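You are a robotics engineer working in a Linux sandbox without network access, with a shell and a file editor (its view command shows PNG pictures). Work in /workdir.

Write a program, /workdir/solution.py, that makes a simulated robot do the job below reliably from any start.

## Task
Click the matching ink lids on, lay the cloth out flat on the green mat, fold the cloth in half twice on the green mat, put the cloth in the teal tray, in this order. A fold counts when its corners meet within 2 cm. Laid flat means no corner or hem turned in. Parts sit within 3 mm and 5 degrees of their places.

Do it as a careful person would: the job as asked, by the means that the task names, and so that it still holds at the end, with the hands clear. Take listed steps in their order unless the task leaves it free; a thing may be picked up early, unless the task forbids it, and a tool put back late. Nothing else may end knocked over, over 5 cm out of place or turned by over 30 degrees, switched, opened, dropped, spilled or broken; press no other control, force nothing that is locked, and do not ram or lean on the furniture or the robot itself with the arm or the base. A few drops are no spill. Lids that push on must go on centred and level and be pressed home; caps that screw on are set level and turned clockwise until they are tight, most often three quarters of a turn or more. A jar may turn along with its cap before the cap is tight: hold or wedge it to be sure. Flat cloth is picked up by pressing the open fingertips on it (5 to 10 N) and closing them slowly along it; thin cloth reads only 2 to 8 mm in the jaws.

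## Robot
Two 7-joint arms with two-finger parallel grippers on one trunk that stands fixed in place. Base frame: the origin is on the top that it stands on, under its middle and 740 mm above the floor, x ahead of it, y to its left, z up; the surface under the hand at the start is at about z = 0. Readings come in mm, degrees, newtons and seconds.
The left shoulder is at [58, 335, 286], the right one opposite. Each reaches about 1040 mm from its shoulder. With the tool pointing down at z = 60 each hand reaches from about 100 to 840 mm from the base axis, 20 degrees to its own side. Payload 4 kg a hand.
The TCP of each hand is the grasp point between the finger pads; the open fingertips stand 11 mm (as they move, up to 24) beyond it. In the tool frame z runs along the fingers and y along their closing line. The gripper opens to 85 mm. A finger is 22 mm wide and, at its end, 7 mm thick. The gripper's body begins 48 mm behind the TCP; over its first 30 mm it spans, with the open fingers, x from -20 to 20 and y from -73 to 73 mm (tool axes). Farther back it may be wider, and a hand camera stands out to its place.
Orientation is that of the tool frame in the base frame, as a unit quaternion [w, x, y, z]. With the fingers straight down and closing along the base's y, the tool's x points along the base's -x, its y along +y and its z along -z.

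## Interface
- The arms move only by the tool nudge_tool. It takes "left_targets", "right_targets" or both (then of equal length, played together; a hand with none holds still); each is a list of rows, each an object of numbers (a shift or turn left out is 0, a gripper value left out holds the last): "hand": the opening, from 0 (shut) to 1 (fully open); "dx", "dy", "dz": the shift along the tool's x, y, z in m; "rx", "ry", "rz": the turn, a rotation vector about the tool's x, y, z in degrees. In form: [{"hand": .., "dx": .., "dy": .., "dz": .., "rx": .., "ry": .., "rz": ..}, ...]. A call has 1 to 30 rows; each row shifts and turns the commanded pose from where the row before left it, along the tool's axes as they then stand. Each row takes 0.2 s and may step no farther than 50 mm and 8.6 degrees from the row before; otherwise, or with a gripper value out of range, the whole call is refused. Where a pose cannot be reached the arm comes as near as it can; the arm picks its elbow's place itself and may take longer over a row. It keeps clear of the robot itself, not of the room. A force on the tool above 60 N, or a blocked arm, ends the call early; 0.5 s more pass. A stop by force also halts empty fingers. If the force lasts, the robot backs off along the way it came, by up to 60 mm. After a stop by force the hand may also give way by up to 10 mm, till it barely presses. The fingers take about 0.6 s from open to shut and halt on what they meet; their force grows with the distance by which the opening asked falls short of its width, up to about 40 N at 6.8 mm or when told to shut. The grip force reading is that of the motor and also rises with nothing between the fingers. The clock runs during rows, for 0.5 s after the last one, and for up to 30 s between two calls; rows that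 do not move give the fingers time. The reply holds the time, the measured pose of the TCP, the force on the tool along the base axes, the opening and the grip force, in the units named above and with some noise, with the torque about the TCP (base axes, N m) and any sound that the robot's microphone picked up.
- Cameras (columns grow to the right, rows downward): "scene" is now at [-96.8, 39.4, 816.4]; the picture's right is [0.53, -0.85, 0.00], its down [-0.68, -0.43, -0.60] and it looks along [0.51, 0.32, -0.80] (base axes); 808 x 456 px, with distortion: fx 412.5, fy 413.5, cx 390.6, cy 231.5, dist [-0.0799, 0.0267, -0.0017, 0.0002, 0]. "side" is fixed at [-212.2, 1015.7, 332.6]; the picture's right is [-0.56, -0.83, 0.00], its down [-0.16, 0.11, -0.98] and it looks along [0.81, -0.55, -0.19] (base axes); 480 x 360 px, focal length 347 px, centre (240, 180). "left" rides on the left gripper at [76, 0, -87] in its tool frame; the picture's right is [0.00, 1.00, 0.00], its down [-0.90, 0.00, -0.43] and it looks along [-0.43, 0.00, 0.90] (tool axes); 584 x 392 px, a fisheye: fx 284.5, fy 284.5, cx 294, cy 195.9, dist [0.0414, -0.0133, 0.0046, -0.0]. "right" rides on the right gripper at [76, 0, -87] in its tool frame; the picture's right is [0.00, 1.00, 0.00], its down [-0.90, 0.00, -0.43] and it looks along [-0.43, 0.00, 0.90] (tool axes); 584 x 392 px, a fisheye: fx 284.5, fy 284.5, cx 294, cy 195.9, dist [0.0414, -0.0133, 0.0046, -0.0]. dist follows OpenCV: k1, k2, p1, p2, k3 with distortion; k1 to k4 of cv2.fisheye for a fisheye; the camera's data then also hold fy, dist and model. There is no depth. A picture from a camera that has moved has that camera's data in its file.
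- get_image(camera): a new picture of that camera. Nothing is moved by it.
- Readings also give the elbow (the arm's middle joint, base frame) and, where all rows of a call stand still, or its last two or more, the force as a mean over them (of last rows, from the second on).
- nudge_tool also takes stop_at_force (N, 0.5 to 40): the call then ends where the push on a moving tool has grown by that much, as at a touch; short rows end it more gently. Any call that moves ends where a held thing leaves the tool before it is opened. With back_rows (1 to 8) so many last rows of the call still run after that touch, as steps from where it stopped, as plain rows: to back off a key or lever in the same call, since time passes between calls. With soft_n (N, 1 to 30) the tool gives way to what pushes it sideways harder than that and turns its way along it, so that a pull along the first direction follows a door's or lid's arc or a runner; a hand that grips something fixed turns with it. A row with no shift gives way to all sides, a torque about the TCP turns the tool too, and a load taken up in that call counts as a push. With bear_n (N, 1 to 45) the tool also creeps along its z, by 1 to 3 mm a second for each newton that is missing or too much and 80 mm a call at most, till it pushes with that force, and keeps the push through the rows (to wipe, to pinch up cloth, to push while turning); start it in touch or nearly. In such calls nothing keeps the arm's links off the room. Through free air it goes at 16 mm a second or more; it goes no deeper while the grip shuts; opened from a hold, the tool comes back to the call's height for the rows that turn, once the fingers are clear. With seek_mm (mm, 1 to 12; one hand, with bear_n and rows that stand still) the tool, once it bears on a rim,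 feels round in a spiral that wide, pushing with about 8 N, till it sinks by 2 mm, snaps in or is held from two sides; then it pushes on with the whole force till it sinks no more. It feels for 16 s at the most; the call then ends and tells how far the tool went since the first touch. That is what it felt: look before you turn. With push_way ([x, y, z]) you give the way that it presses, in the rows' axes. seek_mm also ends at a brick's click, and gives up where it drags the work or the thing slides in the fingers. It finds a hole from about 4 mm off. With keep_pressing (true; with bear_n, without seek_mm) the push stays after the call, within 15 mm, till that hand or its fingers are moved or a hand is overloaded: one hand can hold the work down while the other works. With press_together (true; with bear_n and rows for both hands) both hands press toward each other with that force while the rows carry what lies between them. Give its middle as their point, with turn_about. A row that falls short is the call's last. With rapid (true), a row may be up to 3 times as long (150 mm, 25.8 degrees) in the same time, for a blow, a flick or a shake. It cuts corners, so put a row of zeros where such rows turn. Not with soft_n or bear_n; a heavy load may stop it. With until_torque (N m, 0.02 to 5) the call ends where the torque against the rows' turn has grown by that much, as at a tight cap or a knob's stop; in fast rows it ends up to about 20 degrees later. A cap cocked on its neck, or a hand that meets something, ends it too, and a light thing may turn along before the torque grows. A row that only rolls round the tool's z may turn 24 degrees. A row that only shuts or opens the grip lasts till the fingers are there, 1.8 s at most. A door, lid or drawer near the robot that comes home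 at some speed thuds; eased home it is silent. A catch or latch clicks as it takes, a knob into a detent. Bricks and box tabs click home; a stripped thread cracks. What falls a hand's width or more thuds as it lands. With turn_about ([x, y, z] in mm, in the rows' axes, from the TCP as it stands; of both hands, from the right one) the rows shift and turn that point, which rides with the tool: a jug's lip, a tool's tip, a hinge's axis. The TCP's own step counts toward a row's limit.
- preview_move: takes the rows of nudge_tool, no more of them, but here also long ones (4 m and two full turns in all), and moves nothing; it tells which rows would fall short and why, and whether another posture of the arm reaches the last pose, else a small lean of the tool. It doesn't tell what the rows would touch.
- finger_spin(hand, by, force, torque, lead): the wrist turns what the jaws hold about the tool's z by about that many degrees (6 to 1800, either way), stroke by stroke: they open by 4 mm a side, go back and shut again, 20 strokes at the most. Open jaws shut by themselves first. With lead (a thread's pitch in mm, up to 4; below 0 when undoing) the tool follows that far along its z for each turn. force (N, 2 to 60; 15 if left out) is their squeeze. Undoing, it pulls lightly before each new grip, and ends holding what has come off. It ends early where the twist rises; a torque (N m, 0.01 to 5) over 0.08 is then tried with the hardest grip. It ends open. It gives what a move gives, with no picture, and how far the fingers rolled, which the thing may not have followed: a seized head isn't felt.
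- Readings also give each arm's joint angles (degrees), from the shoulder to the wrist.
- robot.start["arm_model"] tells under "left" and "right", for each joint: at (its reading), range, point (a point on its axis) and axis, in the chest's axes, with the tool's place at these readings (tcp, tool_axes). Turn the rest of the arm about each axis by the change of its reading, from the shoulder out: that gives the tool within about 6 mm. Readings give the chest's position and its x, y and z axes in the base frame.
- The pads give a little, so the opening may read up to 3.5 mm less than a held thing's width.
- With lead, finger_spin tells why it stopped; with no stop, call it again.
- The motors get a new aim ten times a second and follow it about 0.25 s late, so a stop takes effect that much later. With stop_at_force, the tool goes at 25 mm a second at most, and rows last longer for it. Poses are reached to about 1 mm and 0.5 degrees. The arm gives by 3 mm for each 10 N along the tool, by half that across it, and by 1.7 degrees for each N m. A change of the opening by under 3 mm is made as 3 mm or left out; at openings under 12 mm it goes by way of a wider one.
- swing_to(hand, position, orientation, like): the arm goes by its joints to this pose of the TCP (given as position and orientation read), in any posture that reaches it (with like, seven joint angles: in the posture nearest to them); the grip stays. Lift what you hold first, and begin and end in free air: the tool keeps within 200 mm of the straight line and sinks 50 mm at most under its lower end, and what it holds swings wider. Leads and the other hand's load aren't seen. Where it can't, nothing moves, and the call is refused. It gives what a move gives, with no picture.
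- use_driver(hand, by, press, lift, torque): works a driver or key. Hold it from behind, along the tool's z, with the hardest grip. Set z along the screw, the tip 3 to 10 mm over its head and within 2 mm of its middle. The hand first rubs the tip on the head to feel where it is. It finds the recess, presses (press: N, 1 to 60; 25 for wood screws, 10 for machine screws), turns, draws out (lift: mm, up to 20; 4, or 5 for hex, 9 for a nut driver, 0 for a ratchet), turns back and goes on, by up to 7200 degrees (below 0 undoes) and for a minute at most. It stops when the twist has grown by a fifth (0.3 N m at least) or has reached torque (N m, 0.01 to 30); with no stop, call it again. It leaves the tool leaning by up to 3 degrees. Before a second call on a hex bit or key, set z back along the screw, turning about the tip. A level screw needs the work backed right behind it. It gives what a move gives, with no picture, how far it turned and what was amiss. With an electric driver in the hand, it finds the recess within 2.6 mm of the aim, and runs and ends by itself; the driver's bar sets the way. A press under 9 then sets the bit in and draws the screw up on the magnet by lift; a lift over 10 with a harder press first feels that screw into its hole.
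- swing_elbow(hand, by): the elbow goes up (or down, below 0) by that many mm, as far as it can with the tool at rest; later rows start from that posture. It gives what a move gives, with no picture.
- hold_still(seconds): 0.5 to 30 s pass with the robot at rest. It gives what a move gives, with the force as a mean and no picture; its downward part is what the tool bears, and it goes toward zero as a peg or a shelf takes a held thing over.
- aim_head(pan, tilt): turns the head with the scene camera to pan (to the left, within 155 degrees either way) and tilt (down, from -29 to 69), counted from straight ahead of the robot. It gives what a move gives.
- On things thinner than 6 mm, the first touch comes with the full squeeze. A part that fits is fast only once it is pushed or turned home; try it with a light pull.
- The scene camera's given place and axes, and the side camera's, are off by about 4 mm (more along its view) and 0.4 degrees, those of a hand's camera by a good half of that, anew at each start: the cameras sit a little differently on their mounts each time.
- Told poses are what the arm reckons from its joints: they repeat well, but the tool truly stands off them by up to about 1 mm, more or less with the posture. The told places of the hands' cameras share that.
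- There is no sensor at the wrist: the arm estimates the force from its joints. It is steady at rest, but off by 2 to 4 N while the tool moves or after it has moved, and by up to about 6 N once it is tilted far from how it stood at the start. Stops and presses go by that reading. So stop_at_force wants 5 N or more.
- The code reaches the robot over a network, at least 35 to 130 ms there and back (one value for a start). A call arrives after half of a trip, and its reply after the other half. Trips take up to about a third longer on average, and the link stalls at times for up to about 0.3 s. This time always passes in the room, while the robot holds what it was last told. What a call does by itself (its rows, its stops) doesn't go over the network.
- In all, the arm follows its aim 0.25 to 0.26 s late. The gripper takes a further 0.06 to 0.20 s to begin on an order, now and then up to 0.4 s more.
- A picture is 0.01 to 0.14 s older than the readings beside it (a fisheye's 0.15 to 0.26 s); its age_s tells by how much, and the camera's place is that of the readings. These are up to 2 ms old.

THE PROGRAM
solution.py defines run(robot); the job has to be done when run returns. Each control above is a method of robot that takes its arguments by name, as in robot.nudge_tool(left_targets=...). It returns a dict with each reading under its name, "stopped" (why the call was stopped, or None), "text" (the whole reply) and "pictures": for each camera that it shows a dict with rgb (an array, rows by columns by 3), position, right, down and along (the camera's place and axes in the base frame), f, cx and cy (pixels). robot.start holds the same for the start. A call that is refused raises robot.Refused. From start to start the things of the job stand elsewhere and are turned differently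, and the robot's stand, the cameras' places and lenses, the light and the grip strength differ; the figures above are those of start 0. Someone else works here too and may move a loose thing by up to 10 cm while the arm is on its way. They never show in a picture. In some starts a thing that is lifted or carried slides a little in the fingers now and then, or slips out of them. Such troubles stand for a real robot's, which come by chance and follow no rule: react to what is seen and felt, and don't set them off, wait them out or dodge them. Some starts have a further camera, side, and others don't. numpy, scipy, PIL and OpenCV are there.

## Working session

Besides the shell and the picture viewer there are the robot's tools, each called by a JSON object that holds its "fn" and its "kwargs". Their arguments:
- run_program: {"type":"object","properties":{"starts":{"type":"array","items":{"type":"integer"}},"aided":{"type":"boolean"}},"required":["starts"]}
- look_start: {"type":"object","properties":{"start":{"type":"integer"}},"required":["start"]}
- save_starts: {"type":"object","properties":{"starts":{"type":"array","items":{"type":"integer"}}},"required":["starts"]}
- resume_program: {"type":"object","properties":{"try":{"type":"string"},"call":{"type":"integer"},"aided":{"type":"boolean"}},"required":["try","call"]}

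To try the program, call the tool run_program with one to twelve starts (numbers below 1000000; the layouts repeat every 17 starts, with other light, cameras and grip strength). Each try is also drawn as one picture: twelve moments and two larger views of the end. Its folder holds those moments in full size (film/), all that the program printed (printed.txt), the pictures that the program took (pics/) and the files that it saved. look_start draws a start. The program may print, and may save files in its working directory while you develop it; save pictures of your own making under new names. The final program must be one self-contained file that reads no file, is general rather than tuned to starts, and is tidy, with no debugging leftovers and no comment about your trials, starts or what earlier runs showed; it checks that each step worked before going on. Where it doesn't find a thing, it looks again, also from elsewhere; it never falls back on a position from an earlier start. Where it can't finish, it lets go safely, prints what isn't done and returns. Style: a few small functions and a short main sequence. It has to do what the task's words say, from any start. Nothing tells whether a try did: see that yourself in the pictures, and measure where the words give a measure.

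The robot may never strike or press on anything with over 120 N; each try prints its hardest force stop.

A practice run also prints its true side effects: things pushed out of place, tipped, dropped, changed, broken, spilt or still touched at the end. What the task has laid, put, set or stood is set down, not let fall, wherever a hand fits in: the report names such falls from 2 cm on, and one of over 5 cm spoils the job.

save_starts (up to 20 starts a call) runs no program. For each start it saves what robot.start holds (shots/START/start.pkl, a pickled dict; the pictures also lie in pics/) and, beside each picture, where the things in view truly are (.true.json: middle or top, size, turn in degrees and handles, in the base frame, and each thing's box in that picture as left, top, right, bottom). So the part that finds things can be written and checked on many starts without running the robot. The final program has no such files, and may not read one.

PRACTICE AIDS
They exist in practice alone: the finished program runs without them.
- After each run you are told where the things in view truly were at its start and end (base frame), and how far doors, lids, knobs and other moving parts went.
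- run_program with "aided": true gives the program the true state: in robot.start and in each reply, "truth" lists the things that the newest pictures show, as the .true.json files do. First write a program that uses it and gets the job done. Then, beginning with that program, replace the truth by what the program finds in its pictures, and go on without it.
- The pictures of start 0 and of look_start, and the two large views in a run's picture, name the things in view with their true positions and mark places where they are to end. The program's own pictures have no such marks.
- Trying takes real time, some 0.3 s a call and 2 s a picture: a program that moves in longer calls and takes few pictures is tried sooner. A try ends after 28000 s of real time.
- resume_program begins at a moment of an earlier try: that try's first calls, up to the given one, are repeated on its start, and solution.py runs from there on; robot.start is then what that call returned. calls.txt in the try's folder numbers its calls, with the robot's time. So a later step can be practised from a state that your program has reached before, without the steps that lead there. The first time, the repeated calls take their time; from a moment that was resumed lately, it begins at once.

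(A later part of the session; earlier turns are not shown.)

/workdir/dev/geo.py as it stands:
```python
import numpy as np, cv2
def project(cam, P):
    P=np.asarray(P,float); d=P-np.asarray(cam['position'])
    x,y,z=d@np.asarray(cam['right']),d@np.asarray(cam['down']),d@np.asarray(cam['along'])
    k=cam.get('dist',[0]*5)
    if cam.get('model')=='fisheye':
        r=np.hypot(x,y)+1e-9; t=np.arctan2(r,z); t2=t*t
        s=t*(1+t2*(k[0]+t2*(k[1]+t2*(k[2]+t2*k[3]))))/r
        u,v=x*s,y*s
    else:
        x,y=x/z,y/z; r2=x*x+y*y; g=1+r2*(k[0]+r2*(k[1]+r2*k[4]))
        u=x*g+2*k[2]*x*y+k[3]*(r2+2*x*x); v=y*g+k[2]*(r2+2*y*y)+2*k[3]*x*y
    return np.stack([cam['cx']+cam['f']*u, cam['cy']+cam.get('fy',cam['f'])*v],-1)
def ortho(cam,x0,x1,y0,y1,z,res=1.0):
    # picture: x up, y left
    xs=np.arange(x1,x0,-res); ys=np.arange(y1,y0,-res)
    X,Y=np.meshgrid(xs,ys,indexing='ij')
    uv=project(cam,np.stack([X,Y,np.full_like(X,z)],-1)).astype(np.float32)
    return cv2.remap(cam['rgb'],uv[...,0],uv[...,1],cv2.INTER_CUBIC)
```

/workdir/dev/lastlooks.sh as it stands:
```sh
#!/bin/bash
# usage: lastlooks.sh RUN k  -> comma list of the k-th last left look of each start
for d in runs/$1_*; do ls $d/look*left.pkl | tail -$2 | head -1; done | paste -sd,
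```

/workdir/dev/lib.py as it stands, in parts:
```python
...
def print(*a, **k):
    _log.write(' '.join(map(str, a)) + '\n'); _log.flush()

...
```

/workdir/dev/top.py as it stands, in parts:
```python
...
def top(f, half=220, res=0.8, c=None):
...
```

{"fn": "run_program", "kwargs": {"starts": [3,20,37,54,71,88,105,122], "aided": true}}

```text
start 3: the program ran to its end; ended at 70 s after 30 calls; force stops 0; side effects: none; picture: runs/008_start3/film.png
truly, at the start (base frame, mm): ink pad block middle [356.0, 371.0, 13.0], turned -134.0 degrees; red ink pad lid middle [211.0, 338.0, 8.0], turned -61.0 degrees; green ink pad lid middle [330.0, 474.0, 8.0], turned -105.0 degrees; blue ink pad lid middle [279.0, 420.0, 8.0], turned 149.0 degrees; cloth middle [541.0, 203.0, 19.0], its own corners [[579.0, 148.0, 1.0], [493.0, 109.0, 1.0], [429.0, 236.0, 1.0], [623.0, 327.0, 4.0]], 33% lying open; green mat top [641.0, 535.0, 2.0], turned -135.0 degrees; cloth tray top [822.0, 819.0, 4.0], turned -135.0 degrees
truly, at the end (base frame, mm): ink pad block middle [356.0, 371.0, 13.0], turned -134.0 degrees; red ink pad lid middle [211.0, 338.0, 8.0], turned -61.0 degrees; green ink pad lid middle [330.0, 474.0, 8.0], turned -105.0 degrees; blue ink pad lid middle [279.0, 420.0, 8.0], turned 149.0 degrees; cloth middle [674.0, 489.0, 9.0], its own corners [[822.0, 533.0, 15.0], [627.0, 348.0, 13.0], [593.0, 393.0, 9.0], [663.0, 535.0, 18.0]], 44% lying open; green mat top [641.0, 535.0, 2.0], turned -135.0 degrees; cloth tray top [822.0, 819.0, 4.0], turned -135.0 degrees

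start 20: the program ran to its end; ended at 96 s after 31 calls; force stops 0; side effects: none; picture: runs/008_start20/film.png
truly, at the start (base frame, mm): ink pad block middle [356.0, 371.0, 13.0], turned -134.0 degrees; red ink pad lid middle [211.0, 338.0, 8.0], turned -61.0 degrees; green ink pad lid middle [330.0, 474.0, 8.0], turned -105.0 degrees; blue ink pad lid middle [279.0, 420.0, 8.0], turned 149.0 degrees; cloth middle [541.0, 203.0, 19.0], its own corners [[579.0, 148.0, 1.0], [493.0, 109.0, 1.0], [429.0, 236.0, 1.0], [623.0, 327.0, 4.0]], 33% lying open; green mat top [641.0, 535.0, 2.0], turned -135.0 degrees; cloth tray top [822.0, 819.0, 4.0], turned -135.0 degrees
truly, at the end (base frame, mm): ink pad block middle [356.0, 371.0, 13.0], turned -134.0 degrees; red ink pad lid middle [211.0, 338.0, 8.0], turned -61.0 degrees; green ink pad lid middle [330.0, 474.0, 8.0], turned -105.0 degrees; blue ink pad lid middle [279.0, 420.0, 8.0], turned 149.0 degrees; cloth middle [640.0, 449.0, 7.0], its own corners [[784.0, 512.0, 9.0], [620.0, 317.0, 3.0], [571.0, 377.0, 7.0], [598.0, 456.0, 6.0]], 43% lying open; green mat top [641.0, 535.0, 2.0], turned -135.0 degrees; cloth tray top [822.0, 819.0, 4.0], turned -135.0 degrees

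start 37: the program ran to its end; ended at 72 s after 29 calls; force stops 0; side effects: none; picture: runs/008_start37/film.png
truly, at the start (base frame, mm): ink pad block middle [356.0, 371.0, 13.0], turned -134.0 degrees; red ink pad lid middle [211.0, 338.0, 8.0], turned -61.0 degrees; green ink pad lid middle [330.0, 474.0, 8.0], turned -105.0 degrees; blue ink pad lid middle [279.0, 420.0, 8.0], turned 149.0 degrees; cloth middle [541.0, 203.0, 19.0], its own corners [[579.0, 148.0, 1.0], [493.0, 109.0, 1.0], [429.0, 236.0, 1.0], [623.0, 327.0, 4.0]], 33% lying open; green mat top [641.0, 535.0, 2.0], turned -135.0 degrees; cloth tray top [822.0, 819.0, 4.0], turned -135.0 degrees
truly, at the end (base frame, mm): ink pad block middle [356.0, 371.0, 13.0], turned -134.0 degrees; red ink pad lid middle [211.0, 338.0, 8.0], turned -61.0 degrees; green ink pad lid middle [330.0, 474.0, 8.0], turned -105.0 degrees; blue ink pad lid middle [279.0, 420.0, 8.0], turned 149.0 degrees; cloth middle [662.0, 445.0, 9.0], its own corners [[817.0, 492.0, 3.0], [647.0, 319.0, 15.0], [573.0, 384.0, 6.0], [613.0, 502.0, 3.0]], 47% lying open; green mat top [641.0, 535.0, 2.0], turned -135.0 degrees; cloth tray top [822.0, 819.0, 4.0], turned -135.0 degrees

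start 54: the program ran to its end; ended at 83 s after 31 calls; force stops 0; side effects: none; picture: runs/008_start54/film.png
truly, at the start (base frame, mm): ink pad block middle [356.0, 371.0, 13.0], turned -134.0 degrees; red ink pad lid middle [211.0, 338.0, 8.0], turned -61.0 degrees; green ink pad lid middle [330.0, 474.0, 8.0], turned -105.0 degrees; blue ink pad lid middle [279.0, 420.0, 8.0], turned 149.0 degrees; cloth middle [541.0, 203.0, 19.0], its own corners [[579.0, 148.0, 1.0], [493.0, 109.0, 1.0], [429.0, 236.0, 1.0], [623.0, 327.0, 4.0]], 33% lying open; green mat top [641.0, 535.0, 2.0], turned -135.0 degrees; cloth tray top [822.0, 819.0, 4.0], turned -135.0 degrees
truly, at the end (base frame, mm): ink pad block middle [356.0, 371.0, 13.0], turned -134.0 degrees; red ink pad lid middle [211.0, 338.0, 8.0], turned -61.0 degrees; green ink pad lid middle [330.0, 474.0, 8.0], turned -105.0 degrees; blue ink pad lid middle [279.0, 420.0, 8.0], turned 149.0 degrees; cloth middle [674.0, 598.0, 13.0], its own corners [[823.0, 513.0, 5.0], [642.0, 657.0, 8.0], [580.0, 617.0, 3.0], [702.0, 685.0, 3.0]], 30% lying open; green mat top [641.0, 535.0, 2.0], turned -135.0 degrees; cloth tray top [822.0, 819.0, 4.0], turned -135.0 degrees

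start 71: the program ran to its end; ended at 80 s after 32 calls; force stops 0; side effects: none; picture: runs/008_start71/film.png
truly, at the start (base frame, mm): ink pad block middle [356.0, 371.0, 13.0], turned -134.0 degrees; red ink pad lid middle [211.0, 338.0, 8.0], turned -61.0 degrees; green ink pad lid middle [330.0, 474.0, 8.0], turned -105.0 degrees; blue ink pad lid middle [279.0, 420.0, 8.0], turned 149.0 degrees; cloth middle [541.0, 203.0, 19.0], its own corners [[579.0, 148.0, 1.0], [493.0, 109.0, 1.0], [429.0, 236.0, 1.0], [623.0, 327.0, 4.0]], 33% lying open; green mat top [641.0, 535.0, 2.0], turned -135.0 degrees; cloth tray top [822.0, 819.0, 4.0], turned -135.0 degrees
truly, at the end (base frame, mm): ink pad block middle [356.0, 371.0, 13.0], turned -134.0 degrees; red ink pad lid middle [211.0, 338.0, 8.0], turned -61.0 degrees; green ink pad lid middle [330.0, 474.0, 8.0], turned -105.0 degrees; blue ink pad lid middle [279.0, 420.0, 8.0], turned 149.0 degrees; cloth middle [696.0, 591.0, 13.0], its own corners [[810.0, 499.0, 3.0], [717.0, 683.0, 3.0], [617.0, 672.0, 3.0], [720.0, 698.0, 3.0]], 30% lying open; green mat top [641.0, 535.0, 2.0], turned -135.0 degrees; cloth tray top [822.0, 819.0, 4.0], turned -135.0 degrees

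start 88: the program ran to its end; ended at 115 s after 31 calls; force stops 0; side effects: none; picture: runs/008_start88/film.png
truly, at the start (base frame, mm): ink pad block middle [356.0, 371.0, 13.0], turned -134.0 degrees; red ink pad lid middle [211.0, 338.0, 8.0], turned -61.0 degrees; green ink pad lid middle [330.0, 474.0, 8.0], turned -105.0 degrees; blue ink pad lid middle [279.0, 420.0, 8.0], turned 149.0 degrees; cloth middle [541.0, 203.0, 19.0], its own corners [[579.0, 148.0, 1.0], [493.0, 109.0, 1.0], [429.0, 236.0, 1.0], [623.0, 327.0, 4.0]], 33% lying open; green mat top [641.0, 535.0, 2.0], turned -135.0 degrees; cloth tray top [822.0, 819.0, 4.0], turned -135.0 degrees
truly, at the end (base frame, mm): ink pad block middle [356.0, 371.0, 13.0], turned -134.0 degrees; red ink pad lid middle [211.0, 338.0, 8.0], turned -61.0 degrees; green ink pad lid middle [330.0, 474.0, 8.0], turned -105.0 degrees; blue ink pad lid middle [279.0, 420.0, 8.0], turned 149.0 degrees; cloth middle [683.0, 577.0, 19.0], its own corners [[818.0, 515.0, 14.0], [690.0, 611.0, 29.0], [601.0, 503.0, 8.0], [646.0, 675.0, 3.0]], 26% lying open; green mat top [641.0, 535.0, 2.0], turned -135.0 degrees; cloth tray top [822.0, 819.0, 4.0], turned -135.0 degrees

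start 105: the program ran to its end; ended at 75 s after 30 calls; force stops 0; side effects: none; picture: runs/008_start105/film.png
truly, at the start (base frame, mm): ink pad block middle [356.0, 371.0, 13.0], turned -134.0 degrees; red ink pad lid middle [211.0, 338.0, 8.0], turned -61.0 degrees; green ink pad lid middle [330.0, 474.0, 8.0], turned -105.0 degrees; blue ink pad lid middle [279.0, 420.0, 8.0], turned 149.0 degrees; cloth middle [541.0, 203.0, 19.0], its own corners [[579.0, 148.0, 1.0], [493.0, 109.0, 1.0], [429.0, 236.0, 1.0], [623.0, 327.0, 4.0]], 33% lying open; green mat top [641.0, 535.0, 2.0], turned -135.0 degrees; cloth tray top [822.0, 819.0, 4.0], turned -135.0 degrees
truly, at the end (base frame, mm): ink pad block middle [356.0, 371.0, 13.0], turned -134.0 degrees; red ink pad lid middle [211.0, 338.0, 8.0], turned -61.0 degrees; green ink pad lid middle [330.0, 474.0, 8.0], turned -105.0 degrees; blue ink pad lid middle [279.0, 420.0, 8.0], turned 149.0 degrees; cloth middle [671.0, 473.0, 15.0], its own corners [[797.0, 515.0, 9.0], [619.0, 347.0, 3.0], [612.0, 493.0, 16.0], [697.0, 563.0, 22.0]], 31% lying open; green mat top [641.0, 535.0, 2.0], turned -135.0 degrees; cloth tray top [822.0, 819.0, 4.0], turned -135.0 degrees

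start 122: the program ran to its end; ended at 74 s after 31 calls; force stops 0; side effects: none; picture: runs/008_start122/film.png
truly, at the start (base frame, mm): ink pad block middle [356.0, 371.0, 13.0], turned -134.0 degrees; red ink pad lid middle [211.0, 338.0, 8.0], turned -61.0 degrees; green ink pad lid middle [330.0, 474.0, 8.0], turned -105.0 degrees; blue ink pad lid middle [279.0, 420.0, 8.0], turned 149.0 degrees; cloth middle [541.0, 203.0, 19.0], its own corners [[579.0, 148.0, 1.0], [493.0, 109.0, 1.0], [429.0, 236.0, 1.0], [623.0, 327.0, 4.0]], 33% lying open; green mat top [641.0, 535.0, 2.0], turned -135.0 degrees; cloth tray top [822.0, 819.0, 4.0], turned -135.0 degrees
truly, at the end (base frame, mm): ink pad block middle [356.0, 371.0, 13.0], turned -134.0 degrees; red ink pad lid middle [211.0, 338.0, 8.0], turned -61.0 degrees; green ink pad lid middle [330.0, 474.0, 8.0], turned -105.0 degrees; blue ink pad lid middle [279.0, 420.0, 8.0], turned 149.0 degrees; cloth middle [655.0, 465.0, 9.0], its own corners [[796.0, 518.0, 9.0], [626.0, 342.0, 3.0], [608.0, 465.0, 7.0], [651.0, 460.0, 5.0]], 41% lying open; green mat top [641.0, 535.0, 2.0], turned -135.0 degrees; cloth tray top [822.0, 819.0, 4.0], turned -135.0 degrees
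```

```bash
cd /workdir; for d in runs/008_*; do echo $d $(grep -E 'PARAM|GRIP|LATCH|left the tool' $d/log.txt | cut -c1-60); done; python3 dev/top.py "$(dev/lastlooks.sh 008 3),$(dev/lastlooks.sh 008 2),$(dev/lastlooks.sh 008 1)" 8 1.8
```

```text
runs/008_start105 PARAM y0 7.0 w 60 press 2.0 zend 10.0 GRIP [10.8, 1.7] LATCHED left GRIP [4.3] PARAM H 110.0
runs/008_start122 PARAM y0 -15.0 w 50 press 2.0 zend 10.0 [4] t=10.1 real=6 l n=10 p=[602.7, 307.6, 25.8, -5.2, 0.3, 1 LATCHED left LATCHED right GRIP [6.1, 1.9] GRIP [2.3] PARAM H 110.0
runs/008_start20 PARAM y0 -15.0 w 50 press 2.0 zend 10.0 LATCHED left GRIP [2.0, 2.4] LATCHED left GRIP [5.6] PARAM H 60.0
runs/008_start3 PARAM y0 -15.0 w 50 press 2.0 zend 10.0 LATCHED left GRIP [8.8, 1.5] GRIP [2.4] PARAM H 60.0
runs/008_start37 PARAM y0 7.0 w 60 press 0.5 zend 30.0 GRIP [11.2, 2.4] GRIP [2.0] PARAM H 60.0
runs/008_start54 PARAM y0 7.0 w 50 press 0.5 zend 30.0 LATCHED left GRIP [8.1, 0.0] LATCHED left GRIP [5.5] PARAM H 60.0
runs/008_start71 PARAM y0 7.0 w 60 press 2.0 zend 10.0 [4] t=11.5 real=10 l n=10 p=[602.5, 308.6, 25.9, -4.9, -0.0, LATCHED left LATCHED right LATCHED right GRIP [2.5, 4.8] [18] t=49.1 real=8 l n=14 p=[773.1, 551.9, 125.2, 43.7, 11.9 GRIP [10.1] PARAM H 60.0
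runs/008_start88 PARAM y0 -5.0 w 60 press 0.5 zend 10.0 LATCHED left GRIP [2.8, 0.5] [16] t=82.1 real=12 l n=14 p=[697.8, 612.3, 281.7, 43.7, 12. LATCHED left GRIP [7.2] PARAM H 60.0
```

View /tmp/a.png

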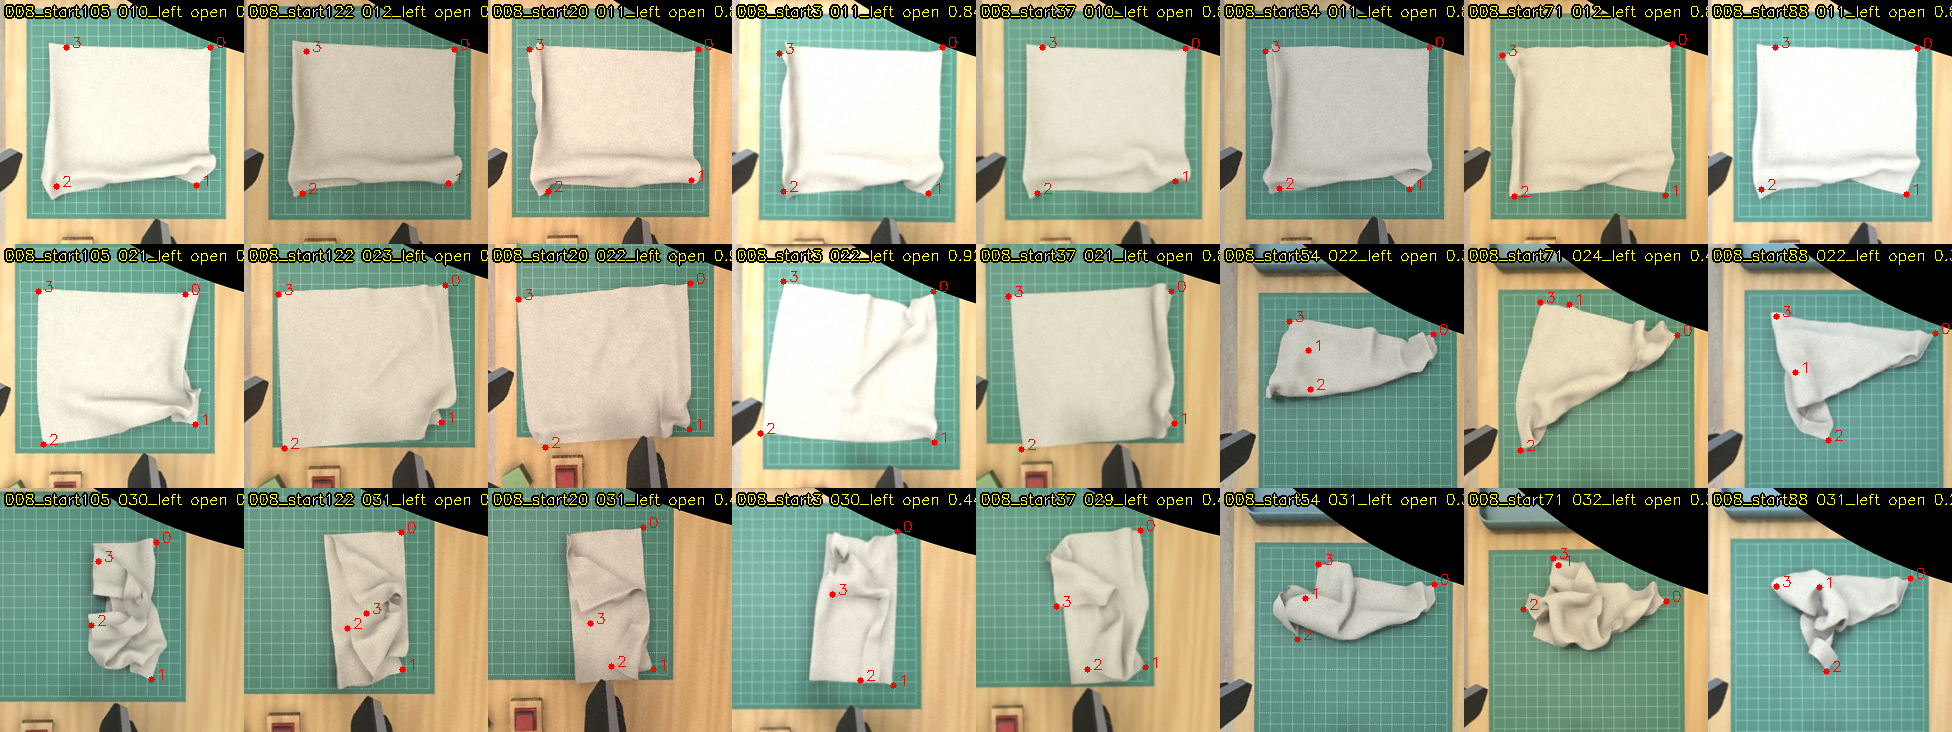

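```bash
cd /workdir; for s in 88 37 3; do echo == $s; sed -E 's/p=\[[-0-9.]+, [-0-9.]+, ([-0-9.]+)[^]]*\]/z=\1/g; s/F=\[[-0-9.]+, [-0-9.]+, ([-0-9.]+)\]/Fz=\1/g' runs/008_start$s/log.txt | cut -c1-190 | grep -v picture | sed -n '3,9p;12,20p'; done
```

```text
== 88
[2] t=6.8 real=2 l n=4 z=83.0 Fz=-1.0 w=55.2 gf=0.1 r n=4 z=83.7 Fz=0.6 w=55.2 gf=0.0 
[3] t=8.0 real=3 l n=3 z=22.4 Fz=7.5 w=56.0 gf=2.1 r n=3 z=21.6 Fz=5.9 w=55.5 gf=0.7 
[4] t=16.9 real=30 l n=10 z=27.7 Fz=6.6 w=6.5 gf=7.1 r n=10 z=26.1 Fz=5.5 w=2.5 gf=43.5 
   LATCHED left
[5] t=17.7 real=4 l n=1 z=27.7 Fz=6.7 w=6.5 gf=7.1 
[6] t=21.5 real=23 l n=15 z=345.4 Fz=1.0 w=2.0 gf=43.8 r n=15 z=344.2 Fz=1.0 w=2.5 gf=43.3 
[7] t=25.2 real=16 l n=16 z=34.6 Fz=-1.1 w=2.0 gf=43.5 r n=16 z=33.4 Fz=1.7 w=2.5 gf=43.8 
[10] t=30.6 real=2 l n=3 z=249.1 Fz=-0.1 w=84.8 gf=0.1 
[12] t=33.7 real=4 l n=7 z=124.8 Fz=0.3 w=84.8 gf=0.0 r n=7 z=125.9 Fz=1.5 w=54.8 gf=0.1 
[13] t=35.7 real=2 l n=1 z=86.7 Fz=-1.3 w=60.0 gf=0.0 r n=1 z=87.0 Fz=0.9 w=60.0 gf=0.0 
[14] t=36.8 real=3 l n=3 z=22.9 Fz=1.9 w=60.0 gf=1.0 r n=3 z=24.0 Fz=3.3 w=60.0 gf=0.2 
[15] t=78.7 real=117 l n=11 z=29.3 Fz=2.2 w=2.8 gf=44.1 r n=11 z=28.0 Fz=3.4 w=0.5 gf=43.8 
GRIP [2.8, 0.5]
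[16] t=82.1 real=12 l n=14 z=281.7 Fz=-0.3 w=2.8 gf=43.3 r n=14 z=280.2 Fz=1.5 w=0.0 gf=35.5 ['stopped in row 9 (right hand): the held thing left the tool; the commanded pose is now the meas
   resync left [ 1.168e+02 -1.173e+02 -5.350e+01 -1.300e+00  5.000e+00  1.000e-01]
   resync right [ 117.2 -108.8  -49.6   -1.5  -16.1   -0.2]
== 37
[2] t=6.7 real=2 l n=4 z=82.7 Fz=-0.1 w=55.2 gf=0.0 r n=4 z=84.1 Fz=-0.1 w=55.2 gf=0.0 
[3] t=7.9 real=3 l n=3 z=22.2 Fz=10.0 w=56.4 gf=2.3 r n=3 z=21.1 Fz=5.9 w=55.6 gf=1.2 
[4] t=12.6 real=17 l n=10 z=27.4 Fz=11.2 w=2.4 gf=34.8 r n=10 z=25.7 Fz=6.0 w=2.8 gf=35.1 
[5] t=16.2 real=19 l n=15 z=345.5 Fz=0.7 w=2.4 gf=35.1 r n=15 z=345.4 Fz=-0.8 w=2.8 gf=34.9 
[6] t=20.2 real=20 l n=16 z=34.2 Fz=0.5 w=2.4 gf=35.2 r n=16 z=32.8 Fz=0.1 w=2.8 gf=34.4 
[7] t=21.5 real=5 l n=1 z=32.9 Fz=1.9 w=55.2 gf=0.1 r n=1 z=34.3 Fz=0.5 w=55.6 gf=0.0 
[8] t=25.1 real=5 l n=11 z=222.6 Fz=1.0 w=55.2 gf=0.1 r n=11 z=223.0 Fz=0.4 w=55.6 gf=0.0 
[12] t=31.8 real=2 l n=1 z=85.6 Fz=-1.4 w=60.1 gf=0.0 r n=1 z=85.5 Fz=0.6 w=60.3 gf=0.2 
[13] t=32.9 real=3 l n=3 z=23.5 Fz=4.5 w=60.3 gf=1.0 r n=3 z=24.5 Fz=6.4 w=60.8 gf=1.2 
[14] t=37.9 real=17 l n=11 z=28.7 Fz=4.7 w=11.2 gf=32.4 r n=11 z=29.0 Fz=4.0 w=2.4 gf=34.6 
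GRIP [11.2, 2.4]
[15] t=42.5 real=19 l n=14 z=333.7 Fz=-0.3 w=10.8 gf=31.7 r n=14 z=326.9 Fz=-1.2 w=2.4 gf=34.4 
   resync right [ 1.4 -0.1 -2.9  0.8 -0.  -1. ]
[17] t=46.5 real=16 l n=16 z=53.0 Fz=0.0 w=10.8 gf=31.6 r n=16 z=56.1 Fz=0.5 w=2.4 gf=34.4 
[18] t=49.3 real=11 l n=3 z=26.6 Fz=1.4 w=60.1 gf=0.1 r n=3 z=29.7 Fz=-0.5 w=60.3 gf=0.0 
[19] t=52.4 real=5 l n=9 z=222.7 Fz=-0.3 w=55.2 gf=0.1 r n=9 z=224.0 Fz=0.7 w=55.2 gf=0.0 
== 3
[2] t=6.7 real=2 l n=4 z=84.4 Fz=0.9 w=55.3 gf=0.1 r n=4 z=84.6 Fz=0.5 w=55.3 gf=0.1 
[3] t=7.9 real=3 l n=3 z=22.5 Fz=6.3 w=55.9 gf=1.4 r n=3 z=21.5 Fz=4.3 w=55.6 gf=0.4 
[4] t=16.8 real=36 l n=10 z=27.6 Fz=7.9 w=4.8 gf=4.8 r n=10 z=25.6 Fz=4.8 w=2.4 gf=28.8 
   LATCHED left
[5] t=17.6 real=5 l n=1 z=27.6 Fz=7.9 w=4.8 gf=5.3 
[6] t=21.4 real=21 l n=15 z=346.4 Fz=0.3 w=2.4 gf=28.7 r n=15 z=345.7 Fz=0.2 w=2.4 gf=28.6 
[7] t=25.1 real=15 l n=16 z=34.8 Fz=0.1 w=2.4 gf=28.3 r n=16 z=34.5 Fz=1.1 w=2.4 gf=28.8 
[10] t=30.7 real=2 l n=3 z=250.7 Fz=-0.2 w=85.2 gf=0.1 
[12] t=33.0 real=3 l n=7 z=126.4 Fz=0.3 w=84.8 gf=0.1 r n=7 z=126.9 Fz=1.4 w=55.3 gf=0.0 
[13] t=34.5 real=2 l n=1 z=88.3 Fz=0.8 w=50.0 gf=0.2 r n=1 z=88.9 Fz=1.4 w=50.0 gf=0.2 
[14] t=35.6 real=2 l n=3 z=24.6 Fz=3.1 w=50.0 gf=0.0 r n=3 z=25.1 Fz=3.2 w=50.0 gf=0.4 
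   resync right [-0.6  1.1  2.9  0.3 -0.  -0.1]
[15] t=40.7 real=17 l n=9 z=28.2 Fz=4.0 w=8.8 gf=24.8 r n=9 z=27.6 Fz=6.0 w=1.5 gf=29.0 
GRIP [8.8, 1.5]
[16] t=45.1 real=17 l n=15 z=336.1 Fz=1.6 w=8.8 gf=24.3 r n=15 z=327.9 Fz=1.8 w=1.5 gf=29.0 
[18] t=49.2 real=17 l n=16 z=36.8 Fz=0.2 w=8.8 gf=24.2 r n=16 z=33.3 Fz=1.2 w=1.5 gf=28.5 
```

```bash
cd /workdir; python3 - <<'EOF'
import sys; sys.path.insert(0,'dev')
from top import *
fs=['runs/008_start122/look023_left.pkl','runs/008_start20/look022_left.pkl','runs/008_start3/look022_left.pkl','runs/008_start37/look021_left.pkl']
cv2.imwrite('/tmp/a.png',np.hstack([top(f,half=170,res=0.75) for f in fs]))
for f in fs:
    k=np.array(pickle.load(open(f,'rb'))[1]['cloth']['own_corners']); print(k[:,2],[round(np.linalg.norm(k[i]-k[(i+1)%4])) for i in range(4)])
EOF
```

```text
[11.  4.  5.  3.] [244, 286, 277, 297]
[9. 3. 2. 3.] [260, 262, 271, 307]
[15. 13.  3.  3.] [263, 309, 278, 267]
[ 3. 15.  3.  3.] [234, 274, 277, 294]
```

View /tmp/a.png

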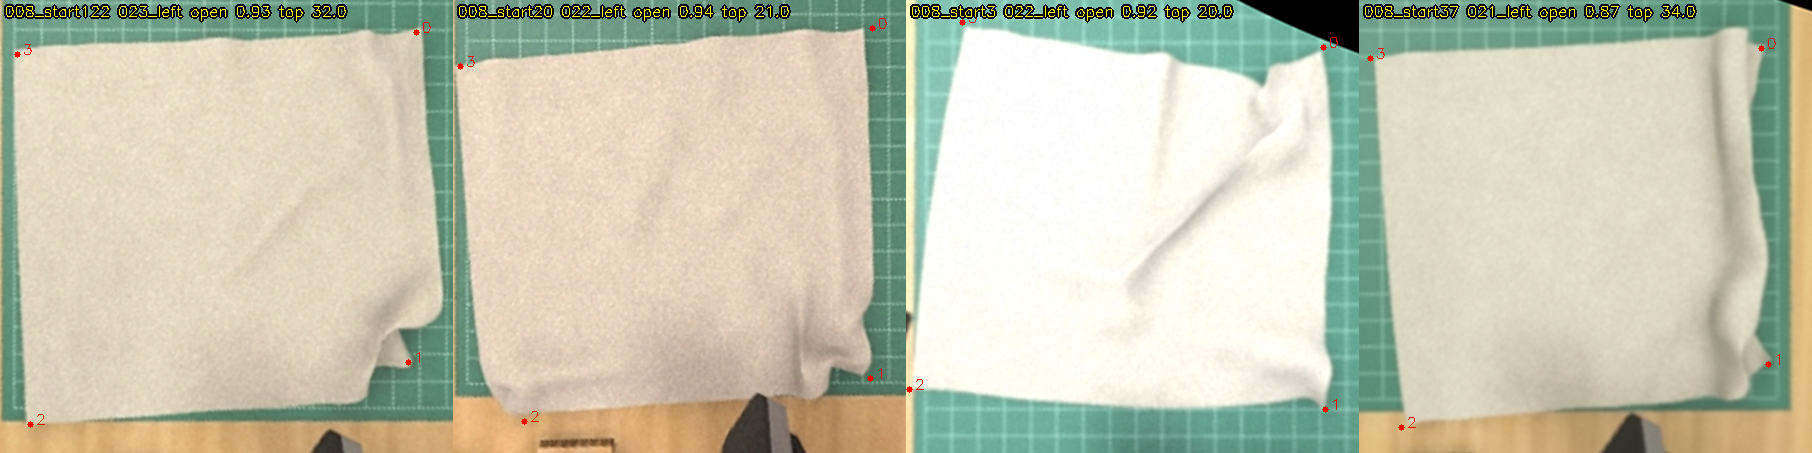

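```bash
cd /workdir; ls; ls dev runs; cat dev/lib.py; cat dev/e2.py
```

```text
dev
pics
runs
shots
solution.py
start0
dev:
e1.py
e2.py
geo.py
lastlooks.sh
lib.py
sheet.py
top.py

runs:
002_start0
003_start0
004_start0
005_start0
006_start1
006_start11
006_start12
006_start2
006_start3
006_start4
007_start20
007_start3
007_start37
007_start54
007_start71
007_start88
008_start105
008_start122
008_start20
008_start3
008_start37
008_start54
008_start71
008_start88
import time, pickle
import numpy as np, cv2
from scipy.spatial.transform import Rotation as Rot

_log = open('log.txt', 'w')
def print(*a, **k):
    _log.write(' '.join(map(str, a)) + '\n'); _log.flush()

L, R = 'left', 'right'
SHOULDER = {L: np.array([58., 335., 286.]), R: np.array([58., -335., 286.])}
unit = lambda v: np.asarray(v, float) / np.linalg.norm(v)
heading = lambda v: np.degrees(np.arctan2(v[1], v[0]))
way = lambda a: np.array([np.cos(np.radians(a)), np.sin(np.radians(a))])

def down(yaw, tilt=0.0, roll=0.0):
    return Rot.from_euler('ZYX', [yaw, -tilt, 180 + roll], degrees=True)

def wrap(a, period=360):
    return (a + period / 2) % period - period / 2

def radial(h, p):
    return heading(np.asarray(p[:2]) - SHOULDER[h][:2])

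def tip(h, xy, z, yaw=None, w=None, least=0.0, tilt=None):
    """Pose that has the shut fingertips over xy with their lowest edge at z."""
    yaw = radial(h, xy) if yaw is None else yaw
    for t in np.arange(least, 91, 1.0) if tilt is None else [tilt]:
        ax = down(yaw, t).apply([0, 0, 1])
        p = np.array([*xy, z + 11 * abs(np.sin(np.radians(t)))]) - 24 * ax
        if np.linalg.norm(p - 310 * ax - SHOULDER[h]) < 718:
            break
    return (*p, yaw, t, w)

def steps(a, b, k, w=None):
    out = []
    for i in range(k):
        u, v = a + (b - a) * i / k, a + (b - a) * (i + 1) / k
        Ri = down(*u[3:]).inv()
        d = Ri.apply((v - u)[:3]) / 1000
        rv = (Ri * down(*v[3:])).as_rotvec(degrees=True)
        row = dict(zip(('dx', 'dy', 'dz', 'rx', 'ry', 'rz'), map(float, [*d, *rv])))
        if w is not None:
            row['hand'] = float(w) / 85
        out.append(row)
    return out

class Bot:
    def __init__(self, robot):
        self.r = robot
        self.last = robot.start
        self.n = 0
        self.cmd = {h: self.pose(h) for h in SHOULDER}
        self.truth = {t['name']: t for t in robot.start.get('truth', [])}
        self.rng = np.random.default_rng(int(abs(robot.start['left_position'][0] * 1000 + robot.start['right_position'][2] * 10)))
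    def pose(self, h):
        p = np.array(self.last[h + '_position'], float)
        q = self.last[h + '_orientation']
        yaw, pitch, roll = Rot.from_quat([q[1], q[2], q[3], q[0]]).as_euler('ZYX', degrees=True)
        a = radial(h, p)
        return np.array([*p, a + wrap(yaw - a), -pitch, wrap(roll - 180)])
    def tips(self, h):
        p = self.pose(h)
        return p[:3] + 24 * down(*p[3:]).apply([0, 0, 1])
    def width(self, h):
        return self.last[h + '_grip_width']
    def nudge(self, **kw):
        t = time.time()
        self.last = r = self.r.nudge_tool(**kw)
        self.n += 1
        s = ''
        for h in (L, R):
            if h + '_targets' in kw:
                s += f" {h[0]} n={len(kw[h+'_targets'])} p={np.round(self.pose(h),1).tolist()} F={r[h+'_force']} w={r[h+'_grip_width']} gf={r[h+'_finger_force']}"
        extra = [l[:150] for l in r['text'].split('\n') if not l.startswith(('left', 'right', 'time_s', 'chest', 'head'))]
        print(f"[{self.n}] t={r['time_s']} real={time.time()-t:.0f}{s}", extra or '')
        return r
    def move(self, ways, speed=48.0, turn=8.0, **kw):
        """ways: list of {hand: (x, y, z, yaw, tilt, width)}"""
        rows = {h: [] for h in ways[0]}
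        for step in ways:
            k, nxt = 1, {}
            for h, w in step.items():
                v = np.array([*w[:5], 0.0]); r = radial(h, v); v[3] = r + wrap(v[3] - r)
                d = v - self.cmd[h]; nxt[h] = v
                k = max(k, int(np.ceil(max(np.linalg.norm(d[:3]) / speed, np.linalg.norm(d[3:]) / turn))))
            for h, w in step.items():
                rows[h] += steps(self.cmd[h], nxt[h], k, w[5] if len(w) > 5 else None)
                self.cmd[h] = nxt[h]
        for i in range(0, len(rows[h]), 30):
            self.nudge(**{h + '_targets': rows[h][i:i + 30] for h in rows}, **kw)
            if self.last['stopped']:
                break
        for h in rows:
            d = self.pose(h) - self.cmd[h]
            if self.last['stopped'] or (np.linalg.norm(self.last[h + '_force']) < 5 and np.abs(d).max() > 2.5):
                print('   resync', h, np.round(d, 1))
                self.cmd[h] = self.pose(h)
        return self.last
    def go(self, h, ways, **kw):
        return self.move([{h: w} for w in ways], **kw)
    def both(self, ways, **kw):
        return self.move([{L: a, R: b} for a, b in ways], **kw)
    def look(self, cam):
        r = self.r.get_image(camera=cam)
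        self.n += 1
        self.truth.update({t['name']: t for t in r.get('truth', [])})
        c = self.truth.get('cloth', {})
        print(f"[{self.n}] picture {cam}", c.get('own_corners'), c.get('lies_open'), c.get('top_z'))
        pickle.dump((r['pictures'][cam], self.truth, {k: v for k, v in r.items() if k not in ('pictures', 'truth')}), open(f'look{self.n:03d}_{cam}.pkl', 'wb'))
        return r['pictures'][cam]
    def corners(self):
        return np.array(self.truth['cloth']['own_corners'])[:, :2]

def overview(b, c, z=250, yaw=None):
    yaw = radial(L, c) if yaw is None else yaw
    x, y = np.array(c) - 95 * way(yaw)
    b.go(L, [(x, y, z, yaw, 20, 85)])
    return b.look(L)

def pinch(b, spots, w=55, z0=0.0, above=60, press=2.5, step=5):
    """spots: {hand: (xy, yaw)}"""
    t = {h: tip(h, xy, z0, yaw)[4] for h, (xy, yaw) in spots.items()}
    at = lambda z, w: {h: tip(h, xy, z, yaw, w, tilt=t[h]) for h, (xy, yaw) in spots.items()}
    b.move([at(z0 + above, w)])
    b.move([at(z0 + 12, w), at(z0 - press - sink(w), w)], speed=25)
    ws = np.r_[np.arange(w - step, 13, -step), 0, 0]
    b.move([at(z0 - press - sink(v), v) for v in ws])
    for h in spots:
        if b.last[h + '_finger_force'] < 12 and b.width(h) > 3:
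            print('   LATCHED', h)
            b.nudge(**{h + '_targets': [{'hand': 0.0}]})
    return [b.width(h) for h in spots]

def sink(w):
    return 13 * (w / 85) ** 2.4
def run(robot):
    b = Bot(robot)
    k = b.corners()
    M = np.array(b.truth['green mat']['top'][:2])
    A = lambda a, bb: M + a * way(45) + bb * way(135)
    y0 = float(b.rng.choice([-15, -5, 7])); w = int(b.rng.choice([50, 60])); press = float(b.rng.choice([0.5, 2]))
    zend = float(b.rng.choice([10, 30]))
    print('PARAM y0', y0, 'w', w, 'press', press, 'zend', zend)
    b.both([(tip(L, (560, 400), 150, 0), tip(R, (400, 100), 150, 45))])
    pinch(b, {L: (k[3] + 20 * way(175) + 25 * way(265), -5), R: (k[2] + 20 * way(50) + 25 * way(-40), 50)}, 55, 0, press=1)
    def pair(bb, z, w=None, a=-130, D=235):
        return (tip(L, A(a + D, bb), z, 45, w), tip(R, A(a, bb), z, 48, w))
    b.both([(tip(L, b.tips(L)[:2], 100, 10), tip(R, b.tips(R)[:2], 100, 45)), pair(-130, 330, a=-250), pair(-180, 320)], speed=40)
    b.both([pair(-170, 240), pair(50, 40), pair(120, 10)], speed=30)
    b.both([pair(120, 10, 55)])
    b.both([pair(120, 80, 55), (tip(L, A(0, 0), 200, 30), tip(R, (450, 100), 200, 50))])
    overview(b, M)
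    k = b.corners()
    far, near = (k[0], k[1])
    e = unit(far - near); n = np.array([-e[1], e[0]]); inset = 17
    pl, pr = far - inset * e + (y0 + w / 2) * n, near + inset * e + (y0 + w / 2) * n
    b.both([(tip(L, pl, 100, heading(e)), tip(R, pr, 100, heading(e)))])
    print('GRIP', pinch(b, {L: (pl, heading(e)), R: (pr, heading(e))}, w, 2, press=press))
    D = np.linalg.norm(pl - pr) + 2
    b.both([(tip(L, pl, 60, heading(e)), tip(R, pr, 60, heading(e))), pair(60, 320, D=D), pair(180, 310, D=D)], speed=40)
    b.look('side')
    b.both([pair(170, 240, D=D), pair(-50, 50, D=D), pair(-120, zend, D=D)], speed=30)
    b.both([pair(-120, 4, D=D), pair(-120, 4, 30, D=D), pair(-120, 3, 60, D=D)])
    b.both([pair(-120, 80, 55), (tip(L, A(0, 0), 200, 30), tip(R, (450, 100), 200, 50))])
    overview(b, M)
    k = b.corners()
    a, c = (k[2] + k[3]) / 2, (k[0] + k[1]) / 2
    n = unit(c - a); yaw = heading(n) + 90
    off = y0 + w / 2
    print('GRIP', pinch(b, {L: (a + off * n, yaw)}, w, 2, press=press))
    span = np.linalg.norm(c - a) - 2 * off
    H = float(b.rng.choice([60, 110])); print('PARAM H', H)
    b.go(L, [tip(L, a + (off + span * (1 - np.cos(t)) / 2) * n, 6 + H * np.sin(t), yaw) for t in np.linspace(0, np.pi, 16)[1:]])
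    b.go(L, [tip(L, c - off * n, 6, yaw, 50)])
    b.go(L, [tip(L, c - off * n, 80, yaw, 50)])
    overview(b, M)
```

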